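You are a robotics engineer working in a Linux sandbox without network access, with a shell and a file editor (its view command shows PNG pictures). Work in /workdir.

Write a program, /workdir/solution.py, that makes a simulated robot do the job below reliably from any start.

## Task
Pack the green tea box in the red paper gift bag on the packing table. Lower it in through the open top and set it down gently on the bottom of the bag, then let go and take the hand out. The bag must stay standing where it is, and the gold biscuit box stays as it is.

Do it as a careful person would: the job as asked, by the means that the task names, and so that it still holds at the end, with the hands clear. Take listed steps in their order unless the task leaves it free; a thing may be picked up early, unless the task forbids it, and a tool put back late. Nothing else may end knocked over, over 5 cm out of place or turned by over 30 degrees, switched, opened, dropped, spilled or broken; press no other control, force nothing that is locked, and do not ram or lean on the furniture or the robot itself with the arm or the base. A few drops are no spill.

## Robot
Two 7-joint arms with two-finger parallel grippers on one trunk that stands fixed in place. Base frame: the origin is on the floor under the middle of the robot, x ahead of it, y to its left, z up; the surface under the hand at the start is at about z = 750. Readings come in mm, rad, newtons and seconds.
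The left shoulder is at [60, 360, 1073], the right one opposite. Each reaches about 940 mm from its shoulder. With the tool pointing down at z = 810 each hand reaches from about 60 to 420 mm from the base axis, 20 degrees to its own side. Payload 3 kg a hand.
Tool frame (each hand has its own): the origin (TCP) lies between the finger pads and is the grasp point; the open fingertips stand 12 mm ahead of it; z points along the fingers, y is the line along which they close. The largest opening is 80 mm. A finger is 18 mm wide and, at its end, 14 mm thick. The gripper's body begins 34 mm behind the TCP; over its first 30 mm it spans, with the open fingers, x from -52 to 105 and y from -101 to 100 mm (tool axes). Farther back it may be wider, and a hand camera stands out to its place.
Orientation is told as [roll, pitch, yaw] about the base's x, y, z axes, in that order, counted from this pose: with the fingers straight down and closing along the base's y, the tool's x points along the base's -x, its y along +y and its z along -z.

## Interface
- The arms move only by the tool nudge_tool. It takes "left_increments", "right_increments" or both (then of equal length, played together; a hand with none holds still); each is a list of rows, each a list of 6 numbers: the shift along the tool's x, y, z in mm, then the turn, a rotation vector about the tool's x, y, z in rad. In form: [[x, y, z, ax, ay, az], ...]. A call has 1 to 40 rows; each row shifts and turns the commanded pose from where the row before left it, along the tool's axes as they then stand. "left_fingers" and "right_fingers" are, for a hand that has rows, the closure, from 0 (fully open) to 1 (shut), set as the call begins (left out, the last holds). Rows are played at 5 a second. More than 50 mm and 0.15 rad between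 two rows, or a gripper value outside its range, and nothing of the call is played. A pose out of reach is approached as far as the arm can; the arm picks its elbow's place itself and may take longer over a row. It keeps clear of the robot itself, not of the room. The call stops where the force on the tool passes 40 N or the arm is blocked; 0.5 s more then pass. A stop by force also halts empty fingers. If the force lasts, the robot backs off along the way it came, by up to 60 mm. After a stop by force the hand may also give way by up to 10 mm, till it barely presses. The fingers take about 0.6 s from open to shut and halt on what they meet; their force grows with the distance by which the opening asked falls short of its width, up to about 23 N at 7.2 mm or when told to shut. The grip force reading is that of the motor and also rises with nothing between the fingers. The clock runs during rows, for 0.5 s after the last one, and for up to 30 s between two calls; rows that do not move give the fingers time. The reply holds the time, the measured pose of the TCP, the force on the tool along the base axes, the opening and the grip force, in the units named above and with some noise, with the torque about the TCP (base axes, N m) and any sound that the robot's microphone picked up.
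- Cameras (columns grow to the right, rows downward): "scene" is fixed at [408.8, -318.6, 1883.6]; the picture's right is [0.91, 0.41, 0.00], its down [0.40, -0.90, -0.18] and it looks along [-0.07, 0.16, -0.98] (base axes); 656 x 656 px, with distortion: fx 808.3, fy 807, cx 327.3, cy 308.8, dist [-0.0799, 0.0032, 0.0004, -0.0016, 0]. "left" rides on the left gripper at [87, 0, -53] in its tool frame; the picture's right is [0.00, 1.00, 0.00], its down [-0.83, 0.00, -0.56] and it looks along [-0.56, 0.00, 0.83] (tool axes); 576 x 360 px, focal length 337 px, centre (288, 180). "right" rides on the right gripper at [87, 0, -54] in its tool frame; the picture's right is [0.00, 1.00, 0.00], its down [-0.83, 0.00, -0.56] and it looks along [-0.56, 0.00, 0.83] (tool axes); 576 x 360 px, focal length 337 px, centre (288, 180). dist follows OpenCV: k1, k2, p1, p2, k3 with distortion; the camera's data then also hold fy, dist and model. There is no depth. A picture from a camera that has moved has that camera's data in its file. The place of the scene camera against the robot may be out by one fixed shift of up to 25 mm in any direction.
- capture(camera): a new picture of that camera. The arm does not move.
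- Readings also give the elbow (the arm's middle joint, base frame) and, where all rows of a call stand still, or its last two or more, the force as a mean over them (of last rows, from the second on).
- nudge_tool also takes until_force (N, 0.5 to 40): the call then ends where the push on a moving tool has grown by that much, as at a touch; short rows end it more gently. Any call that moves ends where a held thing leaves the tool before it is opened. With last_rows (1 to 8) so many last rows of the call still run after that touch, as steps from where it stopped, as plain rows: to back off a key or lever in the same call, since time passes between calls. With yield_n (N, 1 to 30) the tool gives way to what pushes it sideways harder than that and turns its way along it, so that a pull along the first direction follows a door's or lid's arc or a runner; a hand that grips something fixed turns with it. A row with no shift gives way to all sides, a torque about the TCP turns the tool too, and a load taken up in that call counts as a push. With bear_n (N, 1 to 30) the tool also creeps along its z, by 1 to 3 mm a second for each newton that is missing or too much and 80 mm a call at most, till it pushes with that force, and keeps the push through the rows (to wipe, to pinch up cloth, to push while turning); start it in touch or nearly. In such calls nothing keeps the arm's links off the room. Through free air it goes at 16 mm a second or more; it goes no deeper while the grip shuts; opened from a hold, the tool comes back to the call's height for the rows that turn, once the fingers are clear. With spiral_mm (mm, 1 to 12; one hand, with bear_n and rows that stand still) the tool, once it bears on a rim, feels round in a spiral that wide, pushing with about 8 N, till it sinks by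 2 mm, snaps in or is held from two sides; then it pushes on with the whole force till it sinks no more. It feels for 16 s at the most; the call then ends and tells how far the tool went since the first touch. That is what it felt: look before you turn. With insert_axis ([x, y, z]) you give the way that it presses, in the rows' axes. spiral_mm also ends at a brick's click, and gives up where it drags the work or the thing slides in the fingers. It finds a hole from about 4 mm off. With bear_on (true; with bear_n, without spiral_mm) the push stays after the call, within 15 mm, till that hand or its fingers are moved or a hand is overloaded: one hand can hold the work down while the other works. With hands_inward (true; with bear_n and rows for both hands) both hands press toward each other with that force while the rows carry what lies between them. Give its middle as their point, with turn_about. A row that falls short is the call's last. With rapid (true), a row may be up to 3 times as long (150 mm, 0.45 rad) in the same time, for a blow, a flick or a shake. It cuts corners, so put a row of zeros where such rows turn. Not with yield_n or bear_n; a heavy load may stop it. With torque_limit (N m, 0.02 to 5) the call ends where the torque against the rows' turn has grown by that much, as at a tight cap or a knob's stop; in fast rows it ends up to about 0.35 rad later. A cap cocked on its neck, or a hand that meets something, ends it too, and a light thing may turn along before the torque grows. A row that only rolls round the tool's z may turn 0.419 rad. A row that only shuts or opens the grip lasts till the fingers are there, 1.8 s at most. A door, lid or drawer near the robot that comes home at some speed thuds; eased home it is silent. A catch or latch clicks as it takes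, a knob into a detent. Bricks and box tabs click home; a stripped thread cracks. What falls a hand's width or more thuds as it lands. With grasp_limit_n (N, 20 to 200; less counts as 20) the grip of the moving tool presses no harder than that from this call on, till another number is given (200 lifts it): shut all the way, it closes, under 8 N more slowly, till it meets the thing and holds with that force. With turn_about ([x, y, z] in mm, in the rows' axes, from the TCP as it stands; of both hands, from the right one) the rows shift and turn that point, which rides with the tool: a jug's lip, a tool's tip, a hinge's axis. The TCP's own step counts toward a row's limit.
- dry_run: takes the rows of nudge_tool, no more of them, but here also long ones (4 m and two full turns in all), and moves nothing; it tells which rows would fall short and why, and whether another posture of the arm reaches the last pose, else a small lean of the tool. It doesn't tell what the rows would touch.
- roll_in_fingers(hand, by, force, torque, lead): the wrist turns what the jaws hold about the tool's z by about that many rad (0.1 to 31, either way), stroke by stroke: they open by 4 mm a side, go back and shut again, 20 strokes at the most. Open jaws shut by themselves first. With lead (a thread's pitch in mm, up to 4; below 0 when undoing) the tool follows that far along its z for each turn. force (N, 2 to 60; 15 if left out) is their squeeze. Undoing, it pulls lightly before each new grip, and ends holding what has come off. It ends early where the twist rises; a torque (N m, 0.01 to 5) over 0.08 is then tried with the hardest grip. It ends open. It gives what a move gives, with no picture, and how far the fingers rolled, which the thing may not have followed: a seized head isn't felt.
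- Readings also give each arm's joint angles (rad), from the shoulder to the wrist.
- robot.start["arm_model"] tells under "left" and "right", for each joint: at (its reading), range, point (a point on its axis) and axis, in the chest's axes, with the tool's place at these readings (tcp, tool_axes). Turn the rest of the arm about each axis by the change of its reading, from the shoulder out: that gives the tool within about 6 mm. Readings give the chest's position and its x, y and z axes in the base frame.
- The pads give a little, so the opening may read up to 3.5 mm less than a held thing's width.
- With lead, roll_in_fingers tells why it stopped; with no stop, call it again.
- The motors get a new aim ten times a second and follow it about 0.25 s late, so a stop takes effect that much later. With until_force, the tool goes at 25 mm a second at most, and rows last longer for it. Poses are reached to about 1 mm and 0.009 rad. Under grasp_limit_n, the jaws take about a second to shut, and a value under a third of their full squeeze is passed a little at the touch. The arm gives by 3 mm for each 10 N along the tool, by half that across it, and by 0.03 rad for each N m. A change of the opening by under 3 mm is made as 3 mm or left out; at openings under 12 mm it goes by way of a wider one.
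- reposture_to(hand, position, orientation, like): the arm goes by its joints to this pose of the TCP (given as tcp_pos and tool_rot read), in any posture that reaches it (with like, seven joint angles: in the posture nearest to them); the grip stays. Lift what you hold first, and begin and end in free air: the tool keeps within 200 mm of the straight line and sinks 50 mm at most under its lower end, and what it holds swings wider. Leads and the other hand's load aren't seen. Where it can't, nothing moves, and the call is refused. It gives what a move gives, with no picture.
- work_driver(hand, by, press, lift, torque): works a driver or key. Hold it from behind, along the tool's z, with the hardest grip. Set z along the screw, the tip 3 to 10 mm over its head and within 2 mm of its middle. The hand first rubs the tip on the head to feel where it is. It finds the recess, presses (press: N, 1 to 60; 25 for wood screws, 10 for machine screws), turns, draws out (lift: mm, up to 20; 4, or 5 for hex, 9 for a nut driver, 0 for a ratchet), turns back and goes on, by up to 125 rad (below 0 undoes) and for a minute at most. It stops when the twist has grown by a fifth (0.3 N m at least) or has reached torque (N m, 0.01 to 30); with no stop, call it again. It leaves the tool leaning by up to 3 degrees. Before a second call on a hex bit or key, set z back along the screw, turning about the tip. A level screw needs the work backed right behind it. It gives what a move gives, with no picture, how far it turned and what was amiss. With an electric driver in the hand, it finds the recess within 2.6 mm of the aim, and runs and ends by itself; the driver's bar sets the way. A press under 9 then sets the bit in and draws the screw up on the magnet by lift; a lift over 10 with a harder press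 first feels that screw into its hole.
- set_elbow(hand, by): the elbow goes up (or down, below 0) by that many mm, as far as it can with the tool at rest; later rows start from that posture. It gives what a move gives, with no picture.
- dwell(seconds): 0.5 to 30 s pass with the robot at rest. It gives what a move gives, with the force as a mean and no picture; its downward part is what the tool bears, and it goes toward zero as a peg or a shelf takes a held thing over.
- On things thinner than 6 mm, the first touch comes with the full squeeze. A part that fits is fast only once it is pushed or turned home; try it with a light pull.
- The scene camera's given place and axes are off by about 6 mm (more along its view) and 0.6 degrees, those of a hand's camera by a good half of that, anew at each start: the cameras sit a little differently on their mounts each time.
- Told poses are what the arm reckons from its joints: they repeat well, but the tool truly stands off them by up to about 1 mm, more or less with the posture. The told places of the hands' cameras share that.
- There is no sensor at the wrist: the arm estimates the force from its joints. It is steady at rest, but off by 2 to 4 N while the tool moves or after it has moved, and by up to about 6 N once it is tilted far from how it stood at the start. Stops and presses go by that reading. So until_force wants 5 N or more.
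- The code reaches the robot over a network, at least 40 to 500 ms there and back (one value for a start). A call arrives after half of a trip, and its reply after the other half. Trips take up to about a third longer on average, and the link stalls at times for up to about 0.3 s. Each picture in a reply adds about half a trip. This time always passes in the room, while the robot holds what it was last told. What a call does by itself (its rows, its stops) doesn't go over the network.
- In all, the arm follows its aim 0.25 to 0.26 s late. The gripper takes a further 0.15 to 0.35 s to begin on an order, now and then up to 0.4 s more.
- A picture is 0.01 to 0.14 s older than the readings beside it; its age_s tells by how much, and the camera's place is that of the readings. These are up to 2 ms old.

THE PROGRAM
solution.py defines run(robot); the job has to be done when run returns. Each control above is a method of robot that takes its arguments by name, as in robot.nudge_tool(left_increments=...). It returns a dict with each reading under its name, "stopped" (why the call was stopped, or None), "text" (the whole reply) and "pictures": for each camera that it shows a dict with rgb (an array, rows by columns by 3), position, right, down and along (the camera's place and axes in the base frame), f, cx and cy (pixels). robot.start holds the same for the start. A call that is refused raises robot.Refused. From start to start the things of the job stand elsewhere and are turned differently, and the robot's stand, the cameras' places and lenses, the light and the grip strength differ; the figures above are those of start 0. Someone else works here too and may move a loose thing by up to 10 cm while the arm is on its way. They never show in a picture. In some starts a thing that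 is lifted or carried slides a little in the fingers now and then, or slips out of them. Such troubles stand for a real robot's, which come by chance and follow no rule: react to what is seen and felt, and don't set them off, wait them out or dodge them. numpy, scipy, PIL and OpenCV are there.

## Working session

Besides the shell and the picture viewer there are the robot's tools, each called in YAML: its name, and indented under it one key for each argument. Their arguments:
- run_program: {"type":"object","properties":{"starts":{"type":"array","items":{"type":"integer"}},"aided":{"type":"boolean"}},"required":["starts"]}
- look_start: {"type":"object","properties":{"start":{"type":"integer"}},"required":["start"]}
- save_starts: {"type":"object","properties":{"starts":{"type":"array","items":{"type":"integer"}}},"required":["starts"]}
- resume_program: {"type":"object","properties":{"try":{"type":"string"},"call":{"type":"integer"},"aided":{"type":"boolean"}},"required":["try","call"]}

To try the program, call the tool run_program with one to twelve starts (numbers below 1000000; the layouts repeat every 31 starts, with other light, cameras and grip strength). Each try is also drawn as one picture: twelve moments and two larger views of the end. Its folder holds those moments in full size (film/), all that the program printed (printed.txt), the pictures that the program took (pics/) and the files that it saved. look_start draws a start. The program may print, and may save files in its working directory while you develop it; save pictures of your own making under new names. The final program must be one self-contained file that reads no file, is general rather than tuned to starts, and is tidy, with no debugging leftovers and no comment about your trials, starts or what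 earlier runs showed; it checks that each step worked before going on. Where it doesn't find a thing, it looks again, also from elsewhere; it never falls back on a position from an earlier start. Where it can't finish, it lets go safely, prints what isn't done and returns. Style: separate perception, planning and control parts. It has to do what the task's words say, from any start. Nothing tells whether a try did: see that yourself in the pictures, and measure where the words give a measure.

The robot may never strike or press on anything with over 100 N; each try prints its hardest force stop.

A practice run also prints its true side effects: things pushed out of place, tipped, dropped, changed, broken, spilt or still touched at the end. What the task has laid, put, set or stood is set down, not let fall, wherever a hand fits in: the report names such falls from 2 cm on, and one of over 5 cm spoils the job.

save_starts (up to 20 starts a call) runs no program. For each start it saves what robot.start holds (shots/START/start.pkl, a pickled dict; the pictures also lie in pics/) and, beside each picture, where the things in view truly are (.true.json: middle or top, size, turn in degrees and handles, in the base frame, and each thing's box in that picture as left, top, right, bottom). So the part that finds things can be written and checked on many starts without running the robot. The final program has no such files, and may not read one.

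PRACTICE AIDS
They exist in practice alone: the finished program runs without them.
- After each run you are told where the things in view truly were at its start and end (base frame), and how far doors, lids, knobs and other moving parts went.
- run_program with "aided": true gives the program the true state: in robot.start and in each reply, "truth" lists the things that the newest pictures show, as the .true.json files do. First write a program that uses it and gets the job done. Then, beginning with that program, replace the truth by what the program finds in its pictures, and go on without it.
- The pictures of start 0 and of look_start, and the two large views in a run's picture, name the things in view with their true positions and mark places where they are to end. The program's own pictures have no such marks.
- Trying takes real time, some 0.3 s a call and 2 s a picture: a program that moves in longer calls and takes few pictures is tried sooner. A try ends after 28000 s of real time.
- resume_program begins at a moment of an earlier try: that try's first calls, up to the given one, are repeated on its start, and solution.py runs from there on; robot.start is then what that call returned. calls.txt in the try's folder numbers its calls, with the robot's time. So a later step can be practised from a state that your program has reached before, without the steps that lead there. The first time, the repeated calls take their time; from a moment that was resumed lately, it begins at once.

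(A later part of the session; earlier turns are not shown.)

```bash
cd /workdir && cat src/3_control.py src/4_job.py; ls dev runs | head -100
```

```text
# ======================================================================================================
# Control
# ======================================================================================================

ROWS_PER_CALL = 40
TOOL_AT_ZERO = np.diag([-1.0, 1.0, -1.0])
EMPTY_PACE, LOADED_PACE, CAREFUL_PACE, TOUCH_PACE = (40.0, 0.13), (25.0, 0.08), (5.0, 0.03), (1.5, 0.03)   # per row
GUARD_FORCE, TOUCH_FORCE = 10.0, 6.0


class Setback(Exception):
    """A step did not turn out as it should."""


class Body:
    """Moves the arms and keeps their readings."""

    def __init__(self, robot):
        self.robot, self.readings = robot, robot.start
        chest = Frame(np.array(robot.start["chest position"], float), np.array(robot.start["chest axes"], float).T)
        self.chains = {hand: Chain(hand, robot.start["arm_model"][hand], chest, self.joints(hand), self.tool(hand))
                       for hand in HANDS}
        self.loads = dict.fromkeys(HANDS)

    def tool(self, hand):
        axes = Rotation.from_euler("xyz", self.readings[f"{hand}_tool_rot"]).as_matrix() @ TOOL_AT_ZERO
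        return Frame(np.array(self.readings[f"{hand}_tcp_pos"], float), axes)

    def pose(self, hand):
        return Pose.of(self.tool(hand))

    def opening(self, hand):
        return self.readings[f"{hand}_gripper_width"]

    def joints(self, hand):
        return np.array(self.readings[f"{hand}_joint angles"], float)

    def stance(self, hand):
        return Stance(self.chains[hand], self.pose(hand), self.joints(hand), self.opening(hand), self.loads[hand])

    def picture(self, camera):
        return self.robot.capture(camera=camera)["pictures"][camera]

    def nudge(self, hand, rows, **options):
        """Play rows; gives the reason for a stop, or None."""
        try:
            self.readings = self.robot.nudge_tool(**{f"{hand}_increments": rows}, **options)
        except self.robot.Refused as refusal:
            raise Setback(f"a move was refused ({refusal})") from refusal
        if self.loads[hand] and not self.grips_box(hand):
            self.loads[hand] = None
            raise Setback("the box slipped out of the fingers")
        return self.readings["stopped"]

    def grips_box(self, hand):
        return abs(self.opening(hand) - UPRIGHT[1]) < 6.0

    def play(self, hand, waypoints, pace, **options):
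        """Go along the waypoints; gives why the hand did not get to their end, or None."""
        poses = [self.pose(hand)]
        for waypoint in waypoints:
            poses += poses[-1].steps_to(waypoint, *pace)
        for first in range(1, len(poses), ROWS_PER_CALL):
            part = [self.tool(hand)] + poses[first:first + ROWS_PER_CALL]
            rows = [[*map(float, (b.point - a.point) @ a.axes), *map(float, turn_vector(a.axes.T @ b.axes))]
                    for a, b in zip(part, part[1:])]
            stopped = self.nudge(hand, rows, **options)
            if stopped:
                return stopped
            tool = self.tool(hand)
            if np.linalg.norm(tool.point - part[-1].point) > 5 or np.linalg.norm(turn_vector(tool.axes.T @ part[-1].axes)) > 0.04:
                return "the arm fell short"
        return None

    def move(self, hand, waypoints, pace=None, **options):
        stopped = self.play(hand, waypoints, pace or (LOADED_PACE if self.loads[hand] else EMPTY_PACE), **options)
        if stopped:
            raise Setback(f"a move of the {hand} hand ended early ({stopped})")

    def feel_along(self, hand, waypoints):
        self.move(hand, waypoints, CAREFUL_PACE, until_force=GUARD_FORCE)

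    def set_fingers(self, hand, opening):
        self.loads[hand] = None
        for _ in range(3):
            if abs(self.opening(hand) - opening) < 2.0:
                return
            self.nudge(hand, [[0.0] * 6] * 4, **{f"{hand}_fingers": 1 - opening / FULL_OPENING})
        raise Setback("the fingers did not open")

    def take(self, hand, load):
        self.nudge(hand, [[0.0] * 6] * 5, **{f"{hand}_fingers": 1.0})
        if not self.grips_box(hand):
            raise Setback("the fingers did not close on the box")
        self.loads[hand] = load

    def touch_down(self, hand):
        """Lower the load until it stands on what lies at the table's height."""
        resting = resting_height(self.pose(hand), self.loads[hand])
        goal = self.pose(hand).raised_to(resting - 6)
        for _ in range(3):
            stopped = self.play(hand, [goal], TOUCH_PACE, until_force=TOUCH_FORCE)
            if self.tool(hand).point[2] < resting + 3:
                return
        raise Setback(f"the box did not come to stand ({stopped})")


# ======================================================================================================
# The job
# ======================================================================================================

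ATTEMPTS = 10
SEARCH_PLACES = [np.array([x, y, TABLE_Z]) for x in (500.0, 800.0) for y in (0.0, 350.0, -350.0, 650.0)]


class Job:
    def __init__(self, robot):
        self.body, self.scene = Body(robot), Scene()
        self.mounts = dict.fromkeys(("scene", *HANDS), np.zeros(6))
        self.uncalibrated = set(HANDS)
        self.hands = list(HANDS)        # in the order of preference
        self.close_views = []           # of the table, to find bare places in
        self.taken_from = None
        self.note_roughly([self.view(camera, picture) for camera, picture in robot.start["pictures"].items()])

    # ---- Looking ----

    def view(self, camera, picture=None):
        view = View(picture or self.body.picture(camera), camera in HANDS, self.mounts[camera])
        if camera in self.uncalibrated and self.body.opening(camera) > FULL_OPENING - 2:
            mount = fit_mount(view.mounted(np.zeros(6)), self.body.tool(camera), self.body.opening(camera))
            if mount is not None:
                self.mounts[camera] = view.mount = mount
                self.uncalibrated.remove(camera)
        if camera in HANDS and not self.body.loads[camera]:
            self.close_views = self.close_views[-7:] + [view]
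        return view

    def note_roughly(self, views):
        """Fill in what is not known from the best of these pictures."""
        if not self.scene.bag:
            score, bag = max(map(guess_bag, views), key=lambda guess: guess[0], default=(0.0, None))
            self.scene.bag = bag if score > 0.22 else None
        if not self.scene.tea:
            self.scene.tea = best_box([sight_box(view, view.green, (UPRIGHT, ON_SIDE, FLAT)) for view in views], 0.45)
        if not self.scene.gold:
            self.scene.gold = best_box([sight_box(view, view.gold, (UPRIGHT,)) for view in views], 0.6)

    def look_at(self, target, headings, distance):
        """A picture from above, by the first hand that gets there; None if neither does."""
        for hand in self.hands:
            stance = self.body.stance(hand)
            near_first = sorted(headings, key=lambda heading: abs(wrap(heading - stance.pose.heading)))
            motion = plan_look(stance, target, near_first, distance, self.scene.everything)
            if motion:
                self.travel(motion)
                return self.view(hand)
        return None

    def search(self, name):
        """Look about until the bag or the tea box is known roughly."""
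        if not getattr(self.scene, name):
            self.note_roughly([self.view(camera) for camera in ("scene", *HANDS)])
        for place in SEARCH_PLACES:
            if getattr(self.scene, name):
                return
            view = self.look_at(place, (0.0, np.pi), 600.0)
            self.note_roughly([view] * bool(view) + [self.view("scene")])
        if not getattr(self.scene, name):
            raise Setback(f"the {name} was not found")

    def measure_bag(self):
        for _ in range(4):
            self.search("bag")
            guess = self.scene.bag
            self.choose_hands()
            view = self.look_at(guess.centre, (guess.yaw + np.pi / 2, guess.yaw - np.pi / 2), 310.0)
            if not view:
                raise Setback("the bag is out of reach")
            score, rough = guess_bag(view)
            fit = fit_rim(view, rough)
            if fit.match > 0.6 and fit.length > 600 and fit.ends > 60:
                self.scene.bag = fit.bag
                return
            self.scene.bag = rough if score > 0.22 else None
        raise Setback("the bag's rim could not be made out")

    def measure_boxes(self):
        for _ in range(4):
            self.search("tea")
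            guess = self.scene.tea
            view = self.look_at(guess.centre + guess.size[2] / 2 * UP, guess.yaw + np.pi / 2 * np.arange(4), 400.0)
            if not view:
                raise Setback("the tea box is out of reach")
            tea = sight_box(view, view.green, (UPRIGHT, ON_SIDE, FLAT))
            self.scene.tea = best_box([tea], 0.45)
            self.scene.gold = best_box([sight_box(view, view.gold, (UPRIGHT,))], 0.7) or self.scene.gold
            if tea and tea.whole and tea.match > 0.7 and flat_distance(tea.block.centre, guess.centre) < 50:
                return
        raise Setback("the tea box could not be made out")

    def choose_hands(self):
        """Prefer an arm that can pack, and of those the one nearer to its work."""
        able = [stance.chain.hand for stance in packers(map(self.body.stance, HANDS), self.scene)]
        things = [thing.centre for thing in (self.scene.bag, self.scene.tea) if thing]
        self.hands.sort(key=lambda hand: (hand not in able,
                                          max(flat_distance(self.body.chains[hand].shoulder, thing) for thing in things)))

    # ---- Moving ----

    def make_room(self, *motions):
        """Take the other arm out of the way of these motions, if it is in it."""
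        hand = motions[0].end.chain.hand
        idle = self.body.stance(HANDS[1 - HANDS.index(hand)])
        swept = np.vstack([motion.spheres for motion in motions])
        if gap_between(idle.spheres, swept) < 35.0:
            motion = plan_giving_way(idle, self.body.stance(hand), swept, self.scene.everything)
            if not motion:
                raise Setback("the other arm can't get out of the way")
            self.body.move(idle.chain.hand, motion.waypoints)

    def travel(self, motion):
        self.make_room(motion)
        self.body.move(motion.end.chain.hand, motion.waypoints)

    def pick_up(self, pick):
        """Take the tea box, checking on the way that it still stands where it did; gives the hand."""
        body, hand = self.body, pick.lift.end.chain.hand
        self.make_room(pick.approach, pick.descent, pick.lift)
        body.set_fingers(hand, pick.grip.opening)
        body.move(hand, pick.approach.waypoints)

        view = self.view(hand)
        seen = refit_box(view, view.green, self.scene.tea, (40, 20, 12, 8))
        if seen.match < 0.6 or displacement(seen.block, self.scene.tea, 45.0) > 10:
            raise Setback("the tea box has moved")
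        pose = pick.grip.on(seen.block)
        body.feel_along(hand, [pose.backed(STAND_OFF - 10), pose])

        expected = seen.block.seen_from(body.tool(hand))
        between = sight_held_box(self.view(hand), body.tool(hand), expected)
        if not between or np.linalg.norm(between.centre - expected.centre) > 7:
            raise Setback("the tea box is not between the fingers")
        body.take(hand, replace(between, centre=between.centre * [1, 0, 1]))
        self.taken_from, self.scene.tea = body.pose(hand), seen.block
        body.move(hand, pick.lift.waypoints[:1], (12.0, 0.05))
        body.move(hand, pick.lift.waypoints[1:])
        return hand

    def check_load(self, hand):
        """See how the box sits in the fingers now; gives the picture."""
        view = self.view(hand)
        load = sight_held_box(view, self.body.tool(hand), self.body.loads[hand])
        if not load:
            raise Setback("the box has shifted in the fingers")
        self.body.loads[hand] = load
        return view

    def put_down(self, hand, pose):
        """Stand the box on the table with the hand at that place, and draw the hand back."""
        body = self.body
        motion = plan_put(body.stance(hand), replace(pose, lean=level_lean(pose, body.loads[hand])), self.scene.bystanders)
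        if not motion:
            raise Setback("there is no room to put the box down")
        self.travel(motion)
        self.check_load(hand)
        body.touch_down(hand)
        self.scene.tea = as_resting(body.loads[hand].carried_by(body.tool(hand)))
        body.set_fingers(hand, 62.0)
        body.move(hand, [body.pose(hand).backed(STAND_OFF)], LOADED_PACE)

    def pack(self, hand):
        """Lower the held box to the bottom of the bag, let go and take the hand out."""
        body = self.body
        packing = plan_packing(body.stance(hand), self.scene)
        if not packing:
            raise Setback("the hand can't get into the bag from here")
        self.make_room(packing.carry, packing.descent)
        body.move(hand, packing.carry.waypoints)

        fit = fit_rim(self.check_load(hand), self.scene.bag, (20, 12, 6, 4))
        if fit.match < 0.6 or displacement(fit.bag, self.scene.bag, 100.0) > 10:
            raise Setback("the bag has moved")
        way_in = packing.entry.waypoints(self.scene.bag)
        lean = level_lean(way_in[-1], body.loads[hand])
        if abs(lean - PACKING_LEAN) > np.radians(6):
            raise Setback("the box has swung in the fingers")
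        way_in = packing.entry.waypoints(self.scene.bag, lean)
        way_in.append(way_in[-1].raised_to(resting_height(way_in[-1], body.loads[hand]) + 10))
        try:
            body.feel_along(hand, way_in)
            body.touch_down(hand)
            self.scene.tea = as_resting(body.loads[hand].carried_by(body.tool(hand)))
            body.set_fingers(hand, 56.0)
        finally:
            height = body.pose(hand).point[2]
            body.move(hand, [pose for pose in reversed(way_in) if pose.point[2] > height], (8.0, 0.03))

    def is_packed(self):
        """Look into the bag from above."""
        self.measure_bag()
        view = self.close_views[-1]
        tea = sight_box(view, view.green, (UPRIGHT, ON_SIDE, FLAT))
        return bool(tea) and self.scene.bag.block.distance(tea.block.centre) < 0

    # ---- The whole ----

    def attempt(self):
        """One pick: either into the bag, or to a place from where it can be packed."""
        self.measure_boxes()
        stances = [self.body.stance(hand) for hand in self.hands]
        able = packers(stances, self.scene)
        if not able:
            raise Setback("no arm reaches into the bag")
        pick = plan_packing_pick(able, self.scene)
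        if pick:
            self.pack(self.pick_up(pick))
            return True
        move = plan_move(stances, able, self.scene, lambda points: bare_table(self.close_views, points))
        if not move:
            raise Setback("there is no way to take the box")
        self.put_down(self.pick_up(move[0]), move[1])
        return False

    def free_hands(self):
        """Put down what is held and open the fingers."""
        for hand in HANDS:
            if self.body.loads[hand]:
                self.put_down(hand, self.taken_from)
            self.body.set_fingers(hand, max(self.body.opening(hand), 56.0))

    def run(self):
        trouble, look_again = None, True
        for _ in range(ATTEMPTS):
            try:
                self.free_hands()
                if look_again and self.is_packed():
                    return print("The tea box is in the bag.")
                look_again = self.attempt()
            except Setback as setback:
                trouble, look_again = setback, True
                print(f"Setback: {setback}.")
        print(f"Not done: the tea box is not packed; {trouble}.")


def run(robot):
    Job(robot).run()
dev:
build.sh
col.py
cord.py
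fing.py
fing2.py
fing3.py
lay.py
lg.sh
lib0.py
m.png
m2.png
m_left.png
m_right.png
m_scene.png
mont.py
ov.py
ov2.py
ov3.py
ovh.py
sol.py
src_v1
t_box.py
t_cl.py
t_fit.py
t_gloss.py
t_pk.py
t_plan.py
t_rim.py
t_start.py
tail.py
tail_flat.py
tail_slip.py
tail_x.py
tr.py
tri.py

runs:
003_start0
004_start0
005_start0
006_start0
007_start0
008_start28
009_start1
010_start1
011_start0
012_start1
012_start10
012_start11
012_start12
012_start2
012_start3
012_start4
012_start5
012_start6
012_start7
012_start8
012_start9
013_start36
013_start4
013_start5
013_start67
014_start2
015_start2
016_start2
017_start2
018_start2
019_start2
020_start2
021_start2
022_start2
023_start2
024_start2
025_start2
026_start2
027_start2
```

```bash
cd /workdir && cat dev/tail.py dev/tail_flat.py dev/t_plan.py dev/ovh.py dev/t_gloss.py dev/t_start.py dev/build.sh dev/lg.sh
```

```text
# ---------------- development tail ----------------
import pickle as _pickle, time as _time
np.set_printoptions(suppress=True, linewidth=200, precision=1)
_PICS = []
import builtins as _bi
_LOG = open("log.txt", "w")
def print(*a):
    _bi.print(*a, file=_LOG, flush=True)
    if not str(a[0]).startswith(" "): _bi.print(*a)
def _truth(reply):
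    t = reply.get("truth")
    if not t: return ""
    out = []
    for x in (t["things"] if isinstance(t, dict) else t):
        if x["name"] == "tea box": out.append(f"tea {x.get('centre')} y{x.get('yaw')} t{x.get('tilt')}")
        if x["name"] == "red gift bag": out.append(f"bag {np.mean(x['corners'], axis=0) if 'corners' in x else x.get('centre')} top {x.get('top_z')}")
    return " TRUE " + "; ".join(out)
_nudge = Body.nudge
def nudge(self, hand, rows, **o):
    try: return _nudge(self, hand, rows, **o)
    finally:
        r = self.readings; p = self.pose(hand)
        print(f"  t{r['time']:.0f} {hand[0]} {len(rows)}r {p.point} hd{np.degrees(wrap(p.heading)):.0f} ln{np.degrees(p.lean):.0f} w{r[hand+'_gripper_width']} F{r[hand+'_wrist_force']} q{np.round(r[hand+'_joint angles'],2).tolist()}", (r['stopped'] or '')[:110], ('TEXT ' + r['text'][:300].replace('\n', ' | ')) if any(k in r['text'] for k in ('short', 'reach', 'sound', 'heard', 'thud', 'block')) else '')
Body.nudge = nudge
def picture(self, camera):
    r = self.robot.capture(camera=camera); p = dict(r["pictures"][camera])
    print(f"  pic{len(_PICS)} {camera}{_truth(r)}")
    _PICS.append(dict(p, cam=camera, state={k: v for k, v in self.readings.items() if k not in ('pictures', 'text', 'truth')}, truth=r.get("truth")))
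    return p
Body.picture = picture
def _log(name, show):
    f = globals()[name]
    def g(*a, **k):
        r = f(*a, **k); print(f"    {name}:", show(r, *a)); return r
    globals()[name] = g
_b = lambda b: f"{b.centre} y{np.degrees(wrap(b.yaw, np.pi)):.1f}"
_log("fit_rim", lambda r, *a: f"{_b(r.bag)} m{r.match:.2f} len{r.length:.0f} ends{r.ends:.0f}")
_log("sight_box", lambda r, v, c, s: r and f"{'tea' if len(s) > 1 else 'gold'} {_b(r.block)} m{r.match:.2f} {r.whole}")
_log("sight_held_box", lambda r, v, t, e: r and f"d{r.centre - e.centre} swing{np.degrees(turn_vector(r.axes @ e.axes.T)[1]):.1f}")
_log("fit_mount", lambda r, *a: r if r is None else r[:3])
_log("plan_giving_way", lambda r, *a: r and r.end.pose.point)
_refit = refit_box
def refit_box(v, c, g, *a):
    r = _refit(v, c, g, *a)
    if a: print(f"    refit: {_b(r.block)} m{r.match:.2f}")
    return r
_pack = Job.pack
def pack(self, hand):
    p = plan_packing(self.body.stance(hand), self.scene)
    if p: print(f"    entry side {p.entry.side} tw{np.degrees(p.entry.twist):.0f} ease{np.degrees(p.entry.ease):.0f} rim{p.rim_gap:.1f} q{np.round(p.descent.end.joints, 2).tolist()}")
    return _pack(self, hand)
Job.pack = pack
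def run(robot):
    try: Job(robot).run()
    finally: _pickle.dump(_PICS, open("pics.pkl", "wb"))

np.set_printoptions(suppress=True, linewidth=200, precision=1)
def _tea(r):
    t = r.get("truth"); t = t["things"] if isinstance(t, dict) else t
    return [(x['centre'], x['yaw'], x['tilt'], x['foot_top_z']) for x in t if x["name"] == "tea box"]
def run(robot):
    job = Job(robot); body = job.body; hand = "left"
    job.scene = Scene(Bag(np.array([501, -400, RIM_Z]), np.radians(-93)), None, Block.resting((645, -205), np.pi/2, UPRIGHT))
    body.nudge(hand, [[0.0]*6]*4, left_fingers=0.0)
    out = np.radians(219); first = True; home = np.array([520, 0, 750.])
    R0, PRESS = 9, 7
    for du, dl, dyaw, dz in ((0,0,0,0), (3.5,0,0,0), (-4,0,0,0), (0,6,4,0), (0,-8,-4,0), (0,0,0,2), (0,0,0,-2), (-6,0,0,0), (6,0,0,0)):
        t = _tea(body.readings)[0]
        if t[3][1] > 800: print("not flat"); break
        out += wrap(np.radians(t[1]) - out, np.pi); o = out + np.radians(dyaw)
        u = direction(o); pivot = at_height(t[0], TABLE_Z + dz) + (50 + du) * u + dl * direction(o + np.pi/2)
        tip = np.array([0, -40.0, 12.0]); h = 45 - 80 * np.sin(np.radians(R0))
        def at(th, du, dz, roll):
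            a = np.arctan2(h, 90) + np.radians(th); r = np.hypot(h, 90)
            p = Pose(pivot + (du - r * np.cos(a)) * u + (dz + r * np.sin(a)) * UP, o + np.pi / 2, 0.0, np.radians(roll)); return p.shifted(-p.axes @ tip)
        if first: body.move("right", [Pose(np.array([440, -480, 1326.]), np.radians(-60), 0.0)]); job.travel(plan_travel(body.stance(hand), at(0, -13, 5, -R0), [])); first = False
        else: body.move(hand, [at(0, -13, 90, -R0), at(0, -13, 5, -R0)], (15, .08))
        way = [at(0, 0, 5, -R0), at(0, 0, -PRESS, -R0), at(0, 0, -PRESS, -R0)]
        way += [at(th, 0, dz, roll) for th, dz, roll in ((12,-7,3),(24,-7,15),(36,-4,27),(48,-1,35),(60,0,36),(72,2,36),(86,6,36))]
        r = body.play(hand, way, (5.0, 0.06)); F = body.readings[hand + "_wrist_force"]; mid = _tea(body.readings)
        p = body.pose(hand); body.move(hand, [replace(p.shifted(45 * UP - 15 * u), roll=0.2)], (10.0, 0.08))
        t = _tea(body.readings)[0]; print((du, dl, dyaw, dz), r, F, mid, "->", t, f"moved {(t[0] - pivot) @ u:.0f}")
        if t[3][1] > 800:
            out += wrap(np.radians(t[1]) - out, np.pi); u = direction(out)
            g = Pose(at_height(t[0], 828), out + np.pi / 2, 0.0)
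            body.move(hand, [g.shifted(70 * UP), g], (15, .08)); body.nudge(hand, [[0.0]*6]*5, left_fingers=1.0)
            out = np.radians(180); u = direction(out); e = home + 45 * u
            def lay(r): return Pose(e + (22.5*np.cos(r) - 78*np.sin(r)) * u + (1 + 22.5*np.sin(r) + 78*np.cos(r)) * UP, out + np.pi/2, 0.0, -r)
            body.move(hand, [g.shifted(3*UP), lay(0), lay(.3), lay(.62)], (10, .08)); body.nudge(hand, [[0.0]*6]*5, left_fingers=0.0)
            body.move(hand, [body.pose(hand).backed(70)], (10.0, 0.03))
import sys,pickle,json,time; sys.path.insert(0,'dev')
from sol import *
from t_start import truth
from lib0 import rot_of
np.set_printoptions(suppress=True,linewidth=200)
def load(i):
    d=pickle.load(open(f'shots/{i}/start.pkl','rb')); tea,bc,by=truth(i)
    best=None; st={}; views=[]
    for c in ('scene','left','right'):
        v=View(d['pictures'][c],c!='scene',np.zeros(6)); g=sight_box(v,v.gold,(UPRIGHT,)); views.append(v)
        if g and (best is None or g.match>best.match): best=g
    for h in HANDS:
        F=Frame(np.array(d[h+'_tcp_pos']),rot_of(d[h+'_tool_rot']))
        ch=Chain(h,d['arm_model'][h],Frame(np.array(d['chest position']),np.array(d['chest axes']).T),np.array(d[h+'_joint angles']),F)
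        st[h]=Stance(ch,Pose.of(F),np.array(d[h+'_joint angles']))
    if direction(by+np.pi/2)@bc<0: by+=np.pi
    return st,Scene(Bag(at_height(bc,RIM_Z),by),Block.resting(tea['centre'],np.radians(tea['yaw']),UPRIGHT),best.block),views
if __name__=='__main__':
  for i in range(int(sys.argv[1]),int(sys.argv[2])):
    st,sc,views=load(i); t=time.time()
    ps=packers(st.values(),sc); s=f'{i:2d} packers {[p.chain.hand for p in ps]}'
    pick=plan_packing_pick(ps,sc)
    if pick:
        pk=plan_packing(pick.lift.end,sc)
        s+=f' direct {pick.lift.end.chain.hand} hd {np.degrees(wrap(pick.grip.heading)):.0f} w{pick.grip.opening} gap {body_gap(pick.descent.stances,sc.bystanders):.0f} drift {flat_distance(pick.lift.end.pose.point,pick.descent.end.pose.point):.0f} side {pk.entry.side} tw {np.degrees(pk.entry.twist):.0f} ease {np.degrees(pk.entry.ease):.0f} rim {pk.rim_gap:.1f} q {np.round(pk.descent.end.joints,2)}'
    elif ps:
        m=plan_move(ps+[x for x in st.values() if x not in ps],ps,sc,lambda p:bare_table(views,p))
        if m: s+=f' move {m[0].lift.end.chain.hand} hd {np.degrees(wrap(m[0].grip.heading)):.0f} lean {np.degrees(m[0].grip.lean):.0f} off {m[0].grip.offset} w{m[0].grip.opening} gap {body_gap(m[0].descent.stances,sc.bystanders):.0f} from {sc.tea.centre[:2]} to {np.round(m[1].point[:2])} hd {np.degrees(wrap(m[1].heading)):.0f}'
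        else: s+=' NO MOVE'
    print(s,f'{time.time()-t:.1f}s',flush=True)
import sys,pickle; sys.path.insert(0,'dev')
from sol import *
from mont import mont
def load(run): return pickle.load(open(f'runs/{run}/pics.pkl','rb'))
def tool_of(p,h=None):
    h=h or p['cam']; s=p['state']
    return Frame(np.array(s[h+'_tcp_pos']),Rotation.from_euler('xyz',s[h+'_tool_rot']).as_matrix()@TOOL_AT_ZERO)
def true_tea(p):
    t=p['truth']; t=t['things'] if isinstance(t,dict) else t
    return [x for x in t if x['name']=='tea box'][0]
def draw(im,v,b,col):
    px=v.project(b.corners)
    for a in range(8):
        for s in (1,2,4):
            if not a&s: cv2.line(im,tuple(np.round(px[a]*8).astype(int)),tuple(np.round(px[a+s]*8).astype(int)),col,1,cv2.LINE_AA,3)
if __name__=='__main__':
    ims=[]
    for a in sys.argv[1:]:
        run,k=a.split(':'); p=load(run)[int(k)]; v=View(p,p['cam']!='scene',np.zeros(6))
        im=np.ascontiguousarray(p['rgb'][...,::-1])
        try:
            t=true_tea(p); draw(im,v,Block.resting(t['centre'],np.radians(t['yaw']),UPRIGHT),(255,0,255))
        except Exception as e: print(e)
        ims.append(im)
    mont(ims,'dev/m.png',2,labels=sys.argv[1:])
def stances(run,k):
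    from t_plan import load as L
    st,sc,_=L(int(run.split('start')[1])); p=load(run)[k]
    return {h:replace(st[h],pose=Pose.of(tool_of(p,h)),joints=np.array(p['state'][h+'_joint angles'])) for h in HANDS},sc
import sys; sys.path.insert(0,'dev')
from ovh import *
import sol,glob
np.set_printoptions(suppress=True,precision=1,linewidth=200)
cases=[]
for r in sorted(glob.glob('runs/012*')):
    s=r.split('start')[1]; d=pickle.load(open(f'shots/{s}/start.pkl','rb')); M={}
    for h in HANDS:
        T0=Frame(np.array(d[h+'_tcp_pos']),Rotation.from_euler('xyz',d[h+'_tool_rot']).as_matrix()@TOOL_AT_ZERO)
        M[h]=fit_mount(View(d['pictures'][h],True,np.zeros(6)),T0,d[h+'_gripper_width'])
    n=0
    for k,p in enumerate(load(r[5:])):
        if p['cam']=='scene' or not 1180<p['state'][p['cam']+'_tcp_pos'][2]<1200 or n>=2: continue
        t=p['truth']; t=t['things'] if isinstance(t,dict) else t; t={x['name']:x for x in t}
        cases.append((s,k,View(p,True,M[p['cam']]),t)); n+=1
for name,col in (('biscuit box','gold'),('tea box','green')):
  for g in ():
    sol.GLOSS_SINE=g; out=[]
    for s,k,v,t in cases:
        if name not in t or t[name]['tilt']: continue
        r=sight_box(v,getattr(v,col),(UPRIGHT,))
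        if r and r.match>0.5: out.append(f"{s}:{flat_distance(r.block.centre,t[name]['centre']):.1f}/{r.match*100:.0f}{'' if r.whole else 'c'}")
    print(name,g,' '.join(out))
print([ (s,t['biscuit box']['centre'],t['biscuit box']['size']) for s,k,v,t in cases if s=='12'][:1])
ims=[]; seen=set()
for s,k,v,t in cases:
    if s in seen or 'tea box' not in t: continue
    seen.add(s); c=t['tea box']['centre']; C=Clutter([v],Block.resting(c,np.radians(t['tea box']['yaw']),UPRIGHT))
    g=level_grid(2.5,TABLE_Z); px=v.project(g.reshape(-1,3)); rgb=load(f'012_start{s}')[k]['rgb']
    im=np.stack([v.sample(rgb[...,i],px)*v.shows(px) for i in (2,1,0)],-1).reshape(*g.shape).astype(np.uint8)
    d=C.distance(g.reshape(-1,3)).reshape(g.shape[:2]); im[d<2]=im[d<2]//2+np.array([127,0,0],np.uint8)
    i,j=int((c[0]-100)/2.5),int((c[1]+1050)/2.5); im=np.pad(im,((200,200),(200,200),(0,0))); ims.append(im[i+80:i+320,j+40:j+360][::-1,::-1].copy())
mont(ims,'dev/m.png',4)
import sys,pickle,json,time; sys.path.insert(0,'dev')
from sol import *
def truth(i):
    T={}
    for c in ['scene','left','right']:
        for t in json.load(open(f'shots/{i}/pics/000_{c}.true.json'))['things']: T[t['name']]=t
    c=np.array(T['red gift bag']['corners']); d=c[2]+c[3]-c[0]-c[1]
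    return T['tea box'],c.mean(0),azimuth(d)
if __name__=='__main__':
  for i in range(int(sys.argv[1]),int(sys.argv[2])):
    d=pickle.load(open(f'shots/{i}/start.pkl','rb')); tea,bc,by=truth(i); s=f'{i:2d}'; t0=time.time()
    for c in ('scene','left','right'):
        v=View(d['pictures'][c],c!='scene',np.zeros(6))
        sc,b=guess_bag(v)
        s+=f' | {c[0]} bag {sc:.2f} {flat_distance(b.centre,bc):4.0f} {np.degrees(wrap(b.yaw-by,np.pi)):3.0f}'
        g=sight_box(v,v.green,(UPRIGHT,ON_SIDE,FLAT))
        s+=f' tea {g.match:.2f}{"W" if g.whole else " "}{g.block.size[2]:3.0f} {flat_distance(g.block.centre,tea["centre"]):3.0f} {np.degrees(wrap(g.block.yaw-np.radians(tea["yaw"]),np.pi)):3.0f}' if g else ' tea none'+' '*12
    print(s,f'{time.time()-t0:.1f}')
#!/bin/bash
cd /workdir; cat src/[0-9]_*.py > dev/sol.py; cp dev/sol.py solution.py
if [ -n "$1" ]; then cat dev/$1 >> solution.py; fi
#!/bin/bash
# compact log view
sed -e 's/ q\[[^]]*\]//' -e 's/; bag \[[^]]*\] top [0-9.]*//' -e 's/the force on the tool changed by as much as was asked.*/TOUCH/' runs/$1/log.txt | cut -c1-${2:-230} | grep -v 'fit_mount\|sight_box: None'
```

```bash
cd /workdir && cat shots/2/pics/000_scene.true.json | head -80; ls shots/2 shots/2/pics; (time python3 dev/t_start.py 0 40) 2>&1 | tail -50
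```

```text
{"time_s": 0.0, "things": [{"name": "tea box", "centre": [479.0, -167.0, 815.0], "size": [90.0, 45.0, 130.0], "yaw": -75.0, "tilt": 0, "foot_top_z": [750.0, 880.0], "box": [390, 409, 464, 492]}, {"name": "red gift bag", "centre": [501.0, -400.0, 883.0], "corners": [[580.0, -224.0, 750.0], [440.0, -216.0, 750.0], [420.0, -576.0, 750.0], [560.0, -584.0, 750.0]], "top_z": 1051.0, "box": [15, 384, 452, 661]}, {"name": "red cord", "centre": [437.0, -396.0, 1009.0], "corners": [[432.0, -336.0, 1015.0], [427.0, -339.0, 1031.0], [421.0, -452.0, 1031.0], [426.0, -456.0, 1015.0]], "top_z": 1053.0, "box": [149, 432, 269, 507]}, {"name": "red cord", "centre": [582.0, -405.0, 928.0], "corners": [[585.0, -345.0, 991.0], [582.0, -345.0, 1015.0], [575.0, -464.0, 1015.0], [578.0, -464.0, 991.0]], "top_z": 1015.0, "box": [205, 586, 332, 653]}]}shots/2:
pics
start.pkl

shots/2/pics:
000_left.json
000_left.png
000_left.true.json
000_right.json
000_right.png
000_right.true.json
000_scene.json
000_scene.png
000_scene.true.json
 0 | s bag 0.72    8   1 tea 0.81W130   9  -0 | l bag 0.60   13   1 tea 0.96 130   2   0 | r bag 0.82    6   1 tea none             1.9
 1 | s bag 0.70   21  -2 tea 0.83W130  25  -0 | l bag 0.07  102 -78 tea 0.88 130   5   0 | r bag 0.39   16  -6 tea 0.92  90  20   9 1.9
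 2 | s bag 0.70   12   1 tea 0.63W130  11   0 | l bag 0.49   12   1 tea 0.88W130   5   1 | r bag 0.71    7   1 tea 0.31W 90  22 -42 1.9
 3 | s bag 0.65    8   1 tea 0.79W130  12  -1 | l bag 0.38    8   1 tea 0.84W130   2   0 | r bag 0.82    8   1 tea 0.65  45  78  29 1.8
 4 | s bag 0.58   12   1 tea 0.85W130  15  -0 | l bag 0.51    8   1 tea 0.83W130   4  -1 | r bag 0.74    6   1 tea 0.74  45  52 -73 1.6
 5 | s bag 0.74   12   1 tea 0.93W130   9   1 | l bag 0.21    6   1 tea 0.80W130   7   1 | r bag 0.63    6   1 tea 0.68 130  16 -64 1.8
 6 | s bag 0.91    6   1 tea 0.86W130  10  -1 | l bag 0.22    6   1 tea 0.85W130   1  -1 | r bag 0.77    6   1 tea 0.88W130  12  -1 1.8
 7 | s bag 0.77   10   1 tea 0.85W130  13   0 | l bag 0.37    7   1 tea 0.97 130   5  -0 | r bag 0.82    7   1 tea 0.70  90  13  -5 1.8
 8 | s bag 0.63   16   1 tea 0.85W130  21   0 | l bag 0.68    9   1 tea 0.90W130   8   0 | r bag 0.71    4   1 tea 0.31 130  28 -40 1.8
 9 | s bag 0.77    8   1 tea 0.80W130   6  -1 | l bag 0.09   71 -59 tea 0.88W130   3  -1 | r bag 0.59    6   1 tea none             1.8
10 | s bag 0.77   18   1 tea 0.83W130  11  -1 | l bag 0.36   10   1 tea 0.81W130   8  -2 | r bag 0.85    4   1 tea 0.68W130   8   1 2.0
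11 | s bag 0.67   16   1 tea 0.83W130  19  -1 | l bag 0.16   12   1 tea 0.97W130   2   1 | r bag 0.79    7   1 tea 0.59W130   2 -13 1.9
12 | s bag 0.64    6   1 tea 0.81W130   6   2 | l bag 0.35    8   1 tea 0.98 130   4  -1 | r bag 0.57    6   1 tea 0.43W 90  23 -23 2.0
13 | s bag 0.43   18   1 tea 0.83W130  12  -0 | l bag 0.25    8   1 tea 0.83W130   1  -0 | r bag 0.79    8   1 tea 0.84W130   8   0 2.1
14 | s bag 0.80   22   1 tea 0.85W130  16   1 | l bag 0.28    6   1 tea 0.82W130   3   0 | r bag 0.69    6   1 tea 0.47 130  85  -2 1.9
15 | s bag 0.48   19   1 tea 0.81W130  21  -1 | l bag 0.27   13   1 tea 0.98W130   4  -0 | r bag 0.36    6   1 tea 0.37 130  38  36 2.0
16 | s bag 0.49    8   1 tea 0.93W130   4  -1 | l bag 0.14   92 -67 tea 0.94W130   6   0 | r bag 0.37   12   1 tea none             2.0
17 | s bag 0.70    6   1 tea 0.84W130   2  -0 | l bag 0.31    8   1 tea 0.95W130   1  -1 | r bag 0.69    0   1 tea none             1.9
18 | s bag 0.55   25   1 tea 0.85W130  23  -0 | l bag 0.38   14   1 tea 0.81W130   7  -1 | r bag 0.33    7   1 tea none             2.0
19 | s bag 0.66   10   1 tea 0.82W130   8  -0 | l bag 0.21   15   5 tea 0.96 130   6  -0 | r bag 0.47    6   1 tea none             2.0
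20 | s bag 0.79   18   1 tea 0.81W130  15   0 | l bag 0.28   10   1 tea none             | r bag 0.78    7   1 tea 0.22 130  26 -30 1.8
21 | s bag 0.61   27   1 tea 0.95W130  32  -1 | l bag 0.52    8   1 tea 0.81W130   3  -1 | r bag 0.50    8   1 tea 0.35 130  25 -26 2.1
22 | s bag 0.68    8   1 tea 0.85W130  13   0 | l bag 0.24   19   1 tea 0.98W130   3   0 | r bag 0.62    0   1 tea none             2.0
23 | s bag 0.69    6   1 tea 0.95W130   4  -0 | l bag 0.19   13   1 tea 0.93W130   5  -0 | r bag 0.86   13   1 tea 0.99 130  10  -0 2.2
24 | s bag 0.89   23   1 tea 0.57W130  20  -1 | l bag 0.40   11   1 tea 0.96 130   5  -1 | r bag 0.40    6   1 tea none             2.1
25 | s bag 0.78   24   1 tea 0.96W130  12   0 | l bag 0.50    7   1 tea none             | r bag 0.66    7   1 tea none             1.8
26 | s bag 0.70   13   1 tea 0.85W130  19   0 | l bag 0.37    0   1 tea none             | r bag 0.56    6   1 tea none             1.8
27 | s bag 0.90    2   1 tea 0.97W130  10   0 | l bag 0.20   16   1 tea none             | r bag 0.44   16   1 tea 0.97W130   2  -0 2.0
28 | s bag 0.57   13   1 tea 0.83W130   2   0 | l bag 0.31    8   1 tea 0.84W130   3   1 | r bag 0.64    6   1 tea none             1.8
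29 | s bag 0.72    6   1 tea 0.84W130   9  -0 | l bag 0.26    8   1 tea 0.98W130   3  -0 | r bag 0.66    8   1 tea none             2.0
30 | s bag 0.47   13   1 tea 0.86W130   9   1 | l bag 0.63   19   1 tea 0.94W130  10   1 | r bag 0.52    6   1 tea 0.25W130  28  -4 1.9
31 | s bag 0.36   18   1 tea 0.85W130  23   1 | l bag 0.17    8   1 tea none             | r bag 0.81   13   1 tea none             1.6
32 | s bag 0.84   16  -2 tea 0.80W130  14   0 | l bag 0.13  118 -86 tea 0.97W130   7   0 | r bag 0.57    8  -2 tea 0.37 130  65 -75 1.9
33 | s bag 0.73   16   1 tea 0.82W130  20  -0 | l bag 0.51    7   1 tea 0.88W130   8   1 | r bag 0.54    7  -3 tea 0.49W 90  56 -57 2.1
34 | s bag 0.54    6   1 tea 0.78W130   4   1 | l bag 0.52    8   1 tea 0.80W130   2   0 | r bag 0.38   12   1 tea none             1.9
35 | s bag 0.51   13   1 tea 0.83W130  18  -1 | l bag 0.49    8   1 tea 0.83W130   1  -1 | r bag 0.76    6   1 tea 0.93 130  17  15 2.0
36 | s bag 0.41   12   1 tea 0.86W130   7   1 | l bag 0.22    6   1 tea 0.82W130   3   1 | r bag 0.71    8   1 tea 0.84W130   8  -0 2.0
37 | s bag 0.74   19   1 tea 0.79W130  11  -0 | l bag 0.24    0   1 tea 0.84W130   5  -1 | r bag 0.77    0   1 tea 0.98W130   7  -2 2.1
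38 | s bag 0.56    2   1 tea 0.80W130   3  -0 | l bag 0.13   12   1 tea 0.98 130   6  -1 | r bag 0.72    7   1 tea none             1.9
39 | s bag 0.59   22   1 tea 0.86W130  19  -0 | l bag 0.53    9   1 tea 0.97 130   5   0 | r bag 0.68    9   1 tea none             1.9

real	1m17.336s
user	1m16.092s
sys	0m0.435s
```

```bash
cd /workdir && bash dev/lg.sh 012_start5 200 | grep -v '^    ' | head -70; echo ------; bash dev/lg.sh 012_start2 200 | grep -v '^    ' | head -60
```

```text
  t6 r 14r [ 528.3 -328.  1325.6] hd150 ln0 w79.9 F[1.1, 2.1, -1.1]  
  t13 l 32r [ 456.8  -47.4 1269.1] hd-2 ln-26 w79.9 F[-0.8, 1.2, -0.7]  
  pic0 left TRUE tea [559.0, 332.0, 815.0] y30.0 t0
  t18 l 14r [ 520.3  300.2 1192.8] hd31 ln-25 w79.9 F[0.2, -1.4, 1.6]  
  pic1 left TRUE tea [559.0, 332.0, 815.0] y30.0 t0
  t21 l 4r [ 520.4  300.2 1192.7] hd31 ln-25 w70.0 F[0.3, -1.3, 1.4]  
  t28 l 35r [555.  328.1 950.3] hd-150 ln22 w70.0 F[-0.2, -0.7, 1.2]  
  pic2 left TRUE tea [559.0, 332.0, 815.0] y30.0 t0
  t34 l 19r [583.2 346.6 870.3] hd-150 ln22 w70.0 F[-2.2, -1.0, 1.2]  
  pic3 left TRUE tea [559.0, 332.0, 815.0] y30.0 t0
  t37 l 5r [583.2 346.7 870.3] hd-150 ln22 w43.9 F[-2.2, -1.0, 1.6]  
  t39 l 6r [589.8 367.3 931.7] hd-150 ln22 w43.9 F[-0.6, -1.9, -4.1]  
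  t41 l 12r [ 589.4  367.9 1038.9] hd-150 ln22 w0.0 F[-0.1, 0.3, -0.5] stopped in row 5 (left hand): the held thing left the tool; the commanded pose is now the measured one TEXT time: 40.6 | left_tcp
Setback: the box slipped out of the fingers.
  t43 l 4r [ 589.4  367.6 1039.2] hd-150 ln22 w56.4 F[-0.3, 0.2, -0.6]  
  t50 l 33r [ 446.2  -49.  1270. ] hd-3 ln-26 w56.4 F[0.3, -0.1, 0.5]  
  pic4 left TRUE tea [586.0, 367.0, 815.0] y31.0 t0
  t55 l 14r [ 509.5  304.9 1192.8] hd30 ln-26 w56.4 F[-0.3, -2.0, -0.9]  
  pic5 left TRUE tea [586.0, 367.0, 815.0] y31.0 t0
  t58 l 4r [ 509.4  304.6 1192.7] hd30 ln-26 w70.6 F[-0.5, -1.6, -0.9]  
  t62 l 17r [588.7 367.9 949. ] hd32 ln22 w70.6 F[-1.9, 0.9, 1.0]  
  pic6 left TRUE tea [586.0, 367.0, 815.0] y31.0 t0
  t67 l 18r [563.8 354.1 870.9] hd31 ln22 w70.6 F[-1.9, -0.6, 1.8]  
  pic7 left TRUE tea [586.0, 367.0, 815.0] y31.0 t0
  t70 l 5r [563.8 354.1 871.2] hd31 ln22 w43.9 F[-1.8, -0.7, 1.8]  
  t72 l 5r [560.3 351.1 931.1] hd32 ln22 w43.9 F[-0.9, 2.2, -3.3]  
  t73 l 12r [ 560.8  351.  1004.1] hd32 ln22 w34.0 F[-1.9, -0.2, -1.7] stopped in row 4 (left hand): the held thing left the tool; the commanded pose is now the measured one 
Setback: the box slipped out of the fingers.
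  t76 l 4r [ 560.9  351.2 1004.4] hd32 ln22 w55.4 F[-1.0, 0.0, -1.1]  
  t80 l 16r [ 445.5  -49.2 1268.5] hd-3 ln-26 w55.4 F[0.7, 0.1, 0.4]  
  pic8 left TRUE tea [517.0, 338.0, 815.0] y37.0 t0
  t84 l 14r [ 541.8  340.6 1192.3] hd31 ln-25 w55.4 F[-2.8, -2.3, 1.4]  
  pic9 left TRUE tea [517.0, 338.0, 815.0] y37.0 t0
  t88 l 8r [ 477.4  302.4 1194.2] hd39 ln-26 w55.4 F[-1.1, -1.4, 1.6]  
  pic10 left TRUE tea [517.0, 338.0, 815.0] y37.0 t0
  t91 l 4r [ 477.5  302.4 1194.3] hd39 ln-26 w69.6 F[-1.0, -1.3, 1.5]  
  t99 l 35r [513.7 334.  949.3] hd-141 ln22 w69.6 F[0.3, -0.3, 1.7]  
  pic11 left TRUE tea [517.0, 338.0, 815.0] y37.0 t0
  t104 l 18r [538.  354.9 871.1] hd-142 ln22 w69.6 F[-1.6, 0.0, 3.2]  
  pic12 left TRUE tea [517.0, 338.0, 815.0] y37.0 t0
  t107 l 5r [538.  355.1 871.1] hd-142 ln22 w43.9 F[-1.1, 0.0, 3.2]  
  t109 l 5r [538.5 354.6 930.8] hd-141 ln22 w43.9 F[-1.9, -2.3, -1.2]  
  t112 l 12r [ 538.9  353.6 1211.2] hd-141 ln22 w43.9 F[-2.4, -0.3, -1.0]  
  t121 l 40r [ 492.9  102.4 1213.2] hd55 ln22 w43.9 F[-1.7, 2.0, -1.1]  
  t125 l 16r [ 475.9    6.4 1210.1] hd-8 ln22 w43.9 F[-1.4, 1.2, 0.4]  
  pic13 left TRUE tea [502.0, 3.0, 1154.0] y172.0 t0
  t134 l 40r [ 455.     7.9 1027.9] hd-8 ln22 w43.9 F[-1.5, -0.8, -1.4]  
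  t142 l 32r [461.4   7.7 882.1] hd-8 ln22 w43.9 F[-1.6, -2.0, 0.0]  
  t145 l 12r [462.1   7.5 871.5] hd-8 ln22 w43.9 F[-1.8, -1.6, 0.5] stopped in row 11 (left hand): TOUCH
  t147 l 4r [461.    7.5 871.6] hd-8 ln22 w55.8 F[-1.5, -1.6, 0.0]  
  t156 l 40r [ 476.1    6.8 1154.2] hd-8 ln22 w55.8 F[-2.1, 0.0, -1.2]  
  t158 l 7r [ 476.     6.3 1209.3] hd-8 ln22 w55.8 F[-0.4, 0.8, -1.6]  
  t160 l 8r [ 364.6  100.6 1325.7] hd-8 ln-0 w55.8 F[-0.9, -2.2, -1.4]  
  t164 r 14r [ 555.7  -53.6 1269.3] hd177 ln-26 w79.9 F[0.7, 1.4, -1.3]  
  pic14 right TRUE tea [488.0, 4.0, 816.0] y172.0 t0
The tea box is in the bag.
------
  t5 r 8r [ 555.8 -406.  1269.8] hd178 ln-26 w79.9 F[-1.1, -0.9, 1.4]  
  pic0 right TRUE tea [479.0, -167.0, 815.0] y-75.0 t0
  t8 l 8r [ 273.8   22.3 1326.2] hd-180 ln-0 w79.9 F[0.8, -0.9, 0.5]  
  t12 r 14r [ 530.3 -155.6 1194.2] hd-165 ln-26 w79.9 F[-0.5, 0.1, 0.0]  
  pic1 right TRUE tea [479.0, -167.0, 815.0] y-75.0 t0
  t18 l 14r [ 374.   260.1 1325.9] hd-140 ln0 w79.9 F[1.5, -0.8, -0.7]  
  t20 r 4r [ 531.3 -155.8 1194.2] hd-165 ln-26 w54.1 F[-1.3, -0.1, 0.0]  
  t25 r 24r [ 462.1 -105.   924.9] hd-75 ln-50 w54.1 F[0.2, 0.8, -2.5]  
  pic2 right TRUE tea [479.0, -167.0, 815.0] y-75.0 t0
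  t30 r 18r [ 481.1 -166.4  871. ] hd-75 ln-50 w54.1 F[1.9, 1.2, -1.6]  
  pic3 right TRUE tea [479.0, -167.0, 815.0] y-75.0 t0
  t33 r 5r [ 481.1 -166.   871.3] hd-75 ln-50 w44.6 F[1.3, 1.1, -1.1]  
  t35 r 6r [ 472.2 -144.3  930.2] hd-75 ln-50 w44.6 F[0.9, -1.8, -4.8]  
  t38 r 12r [ 471.7 -144.5 1212.3] hd-76 ln-50 w44.2 F[0.6, 0.5, -6.0]  
  t44 r 27r [474.5 -74.6 887.4] hd-30 ln-51 w44.2 F[0.5, 1.2, -3.7]  
  pic4 right TRUE tea [476.0, -76.0, 831.0] y-30.0 t1
  t48 r 13r [474.7 -74.7 872.4] hd-30 ln-51 w44.2 F[-0.5, 1.2, -1.7] stopped in row 13 (right hand): TOUCH
  t50 r 4r [474.8 -74.8 872.4] hd-30 ln-51 w62.0 F[-0.9, 1.7, -1.7]  
  t52 r 4r [417.2 -41.8 925. ] hd-30 ln-51 w62.0 F[1.9, 1.2, -3.2]  
  t55 r 12r [ 427.3  -47.3 1193.7] hd-30 ln-26 w62.0 F[0.1, 0.7, -1.7]  
  pic5 right TRUE tea [477.0, -76.0, 815.0] y-30.0 t0
  t58 r 4r [ 426.8  -47.  1193.9] hd-30 ln-26 w70.3 F[0.0, 0.6, -2.4]  
  t62 r 17r [482.4 -77.3 949.2] hd-30 ln22 w70.3 F[-0.6, -0.6, 1.7]  
  pic6 right TRUE tea [477.0, -76.0, 815.0] y-30.0 t0
  t67 r 18r [456.6 -62.2 871.6] hd-30 ln22 w70.3 F[-1.8, -1.1, 0.8]  
  pic7 right TRUE tea [477.0, -76.0, 815.0] y-30.0 t0
  t70 r 5r [456.7 -62.5 871.7] hd-30 ln22 w44.2 F[-2.2, -1.5, 0.8]  
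  t72 r 5r [455.3 -61.3 930.6] hd-31 ln22 w26.7 F[-0.2, 0.4, -0.3] stopped in row 5 (right hand): the held thing left the tool; the commanded pose is now the measured one 
Setback: the box slipped out of the fingers.
  t74 r 4r [455.3 -61.4 930.6] hd-31 ln22 w56.4 F[-0.3, 0.4, -0.7]  
  t79 r 18r [ 445.1 -397.4 1269.2] hd-3 ln-26 w56.4 F[1.3, 1.6, 0.9]  
  pic8 right TRUE tea [465.0, -60.0, 815.0] y-26.0 t0
  t84 r 14r [ 432.3  -48.9 1194.1] hd-30 ln-26 w56.4 F[0.4, 0.4, -0.4]  
  pic9 right TRUE tea [465.0, -60.0, 815.0] y-26.0 t0
  t86 r 4r [ 432.3  -48.9 1194.1] hd-30 ln-26 w70.6 F[0.4, 0.2, -0.3]  
  t91 r 17r [470.2 -60.4 949.3] hd-26 ln22 w70.6 F[-2.2, 0.0, 1.4]  
  pic10 right TRUE tea [465.0, -60.0, 815.0] y-26.0 t0
  t96 r 18r [443.3 -47.2 870.7] hd-26 ln22 w70.6 F[-1.1, -1.5, 1.2]  
  pic11 right TRUE tea [465.0, -60.0, 815.0] y-26.0 t0
  t98 r 5r [443.4 -47.4 871.1] hd-27 ln22 w44.6 F[-0.8, -1.1, 0.9]  
  t100 r 5r [441.3 -47.4 930.5] hd-26 ln22 w44.6 F[-2.5, -0.1, -2.6]  
  t102 r 12r [ 441.7  -48.  1121. ] hd-26 ln22 w31.4 F[-0.2, -0.6, 0.7] stopped in row 9 (right hand): the held thing left the tool; the commanded pose is now the measured one TEXT time: 102.4 | left_
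Setback: the box slipped out of the fingers.
  t105 r 4r [ 441.8  -48.3 1121.1] hd-26 ln22 w56.4 F[-1.5, 0.5, 0.4]  
  t109 r 14r [ 447.5 -393.9 1269.9] hd-3 ln-26 w56.4 F[1.1, 0.9, -1.0]  
  pic12 right TRUE tea [430.0, 85.0, 772.0] y39.0 t90
  t113 r 14r [ 417.9  -35.7 1193.8] hd-26 ln-25 w56.4 F[0.4, 0.5, -1.2]  
  pic13 right TRUE tea [430.0, 85.0, 772.0] y39.0 t90
  t116 l 8r [ 529.7  379.7 1325.3] hd-120 ln-0 w79.9 F[-0.3, -0.5, 0.1]  
  t119 r 8r [ 399.8  130.7 1131.9] hd-52 ln-26 w56.4 F[-0.6, 0.3, -0.8]  
  pic14 right TRUE tea [430.0, 85.0, 772.0] y39.0 t90
Setback: there is no way to take the box.
  t125 r 20r [ 448.6 -395.7 1269.1] hd-3 ln-26 w56.4 F[1.1, -0.1, 0.8]  
  pic15 right TRUE tea [430.0, 85.0, 772.0] y39.0 t90
  t130 r 14r [ 391.7   51.1 1130. ] hd38 ln-26 w56.4 F[0.9, 2.2, 0.0]  
  pic16 right TRUE tea [430.0, 85.0, 772.0] y39.0 t90
Setback: there is no way to take the box.
  t135 r 14r [ 448.8 -395.  1269.6] hd-3 ln-25 w56.4 F[0.9, 2.3, -0.9]  
  pic17 right TRUE tea [430.0, 85.0, 772.0] y39.0 t90
  t140 r 14r [ 391.3   55.  1133.8] hd38 ln-26 w56.4 F[-0.5, 1.2, -0.4]  
```

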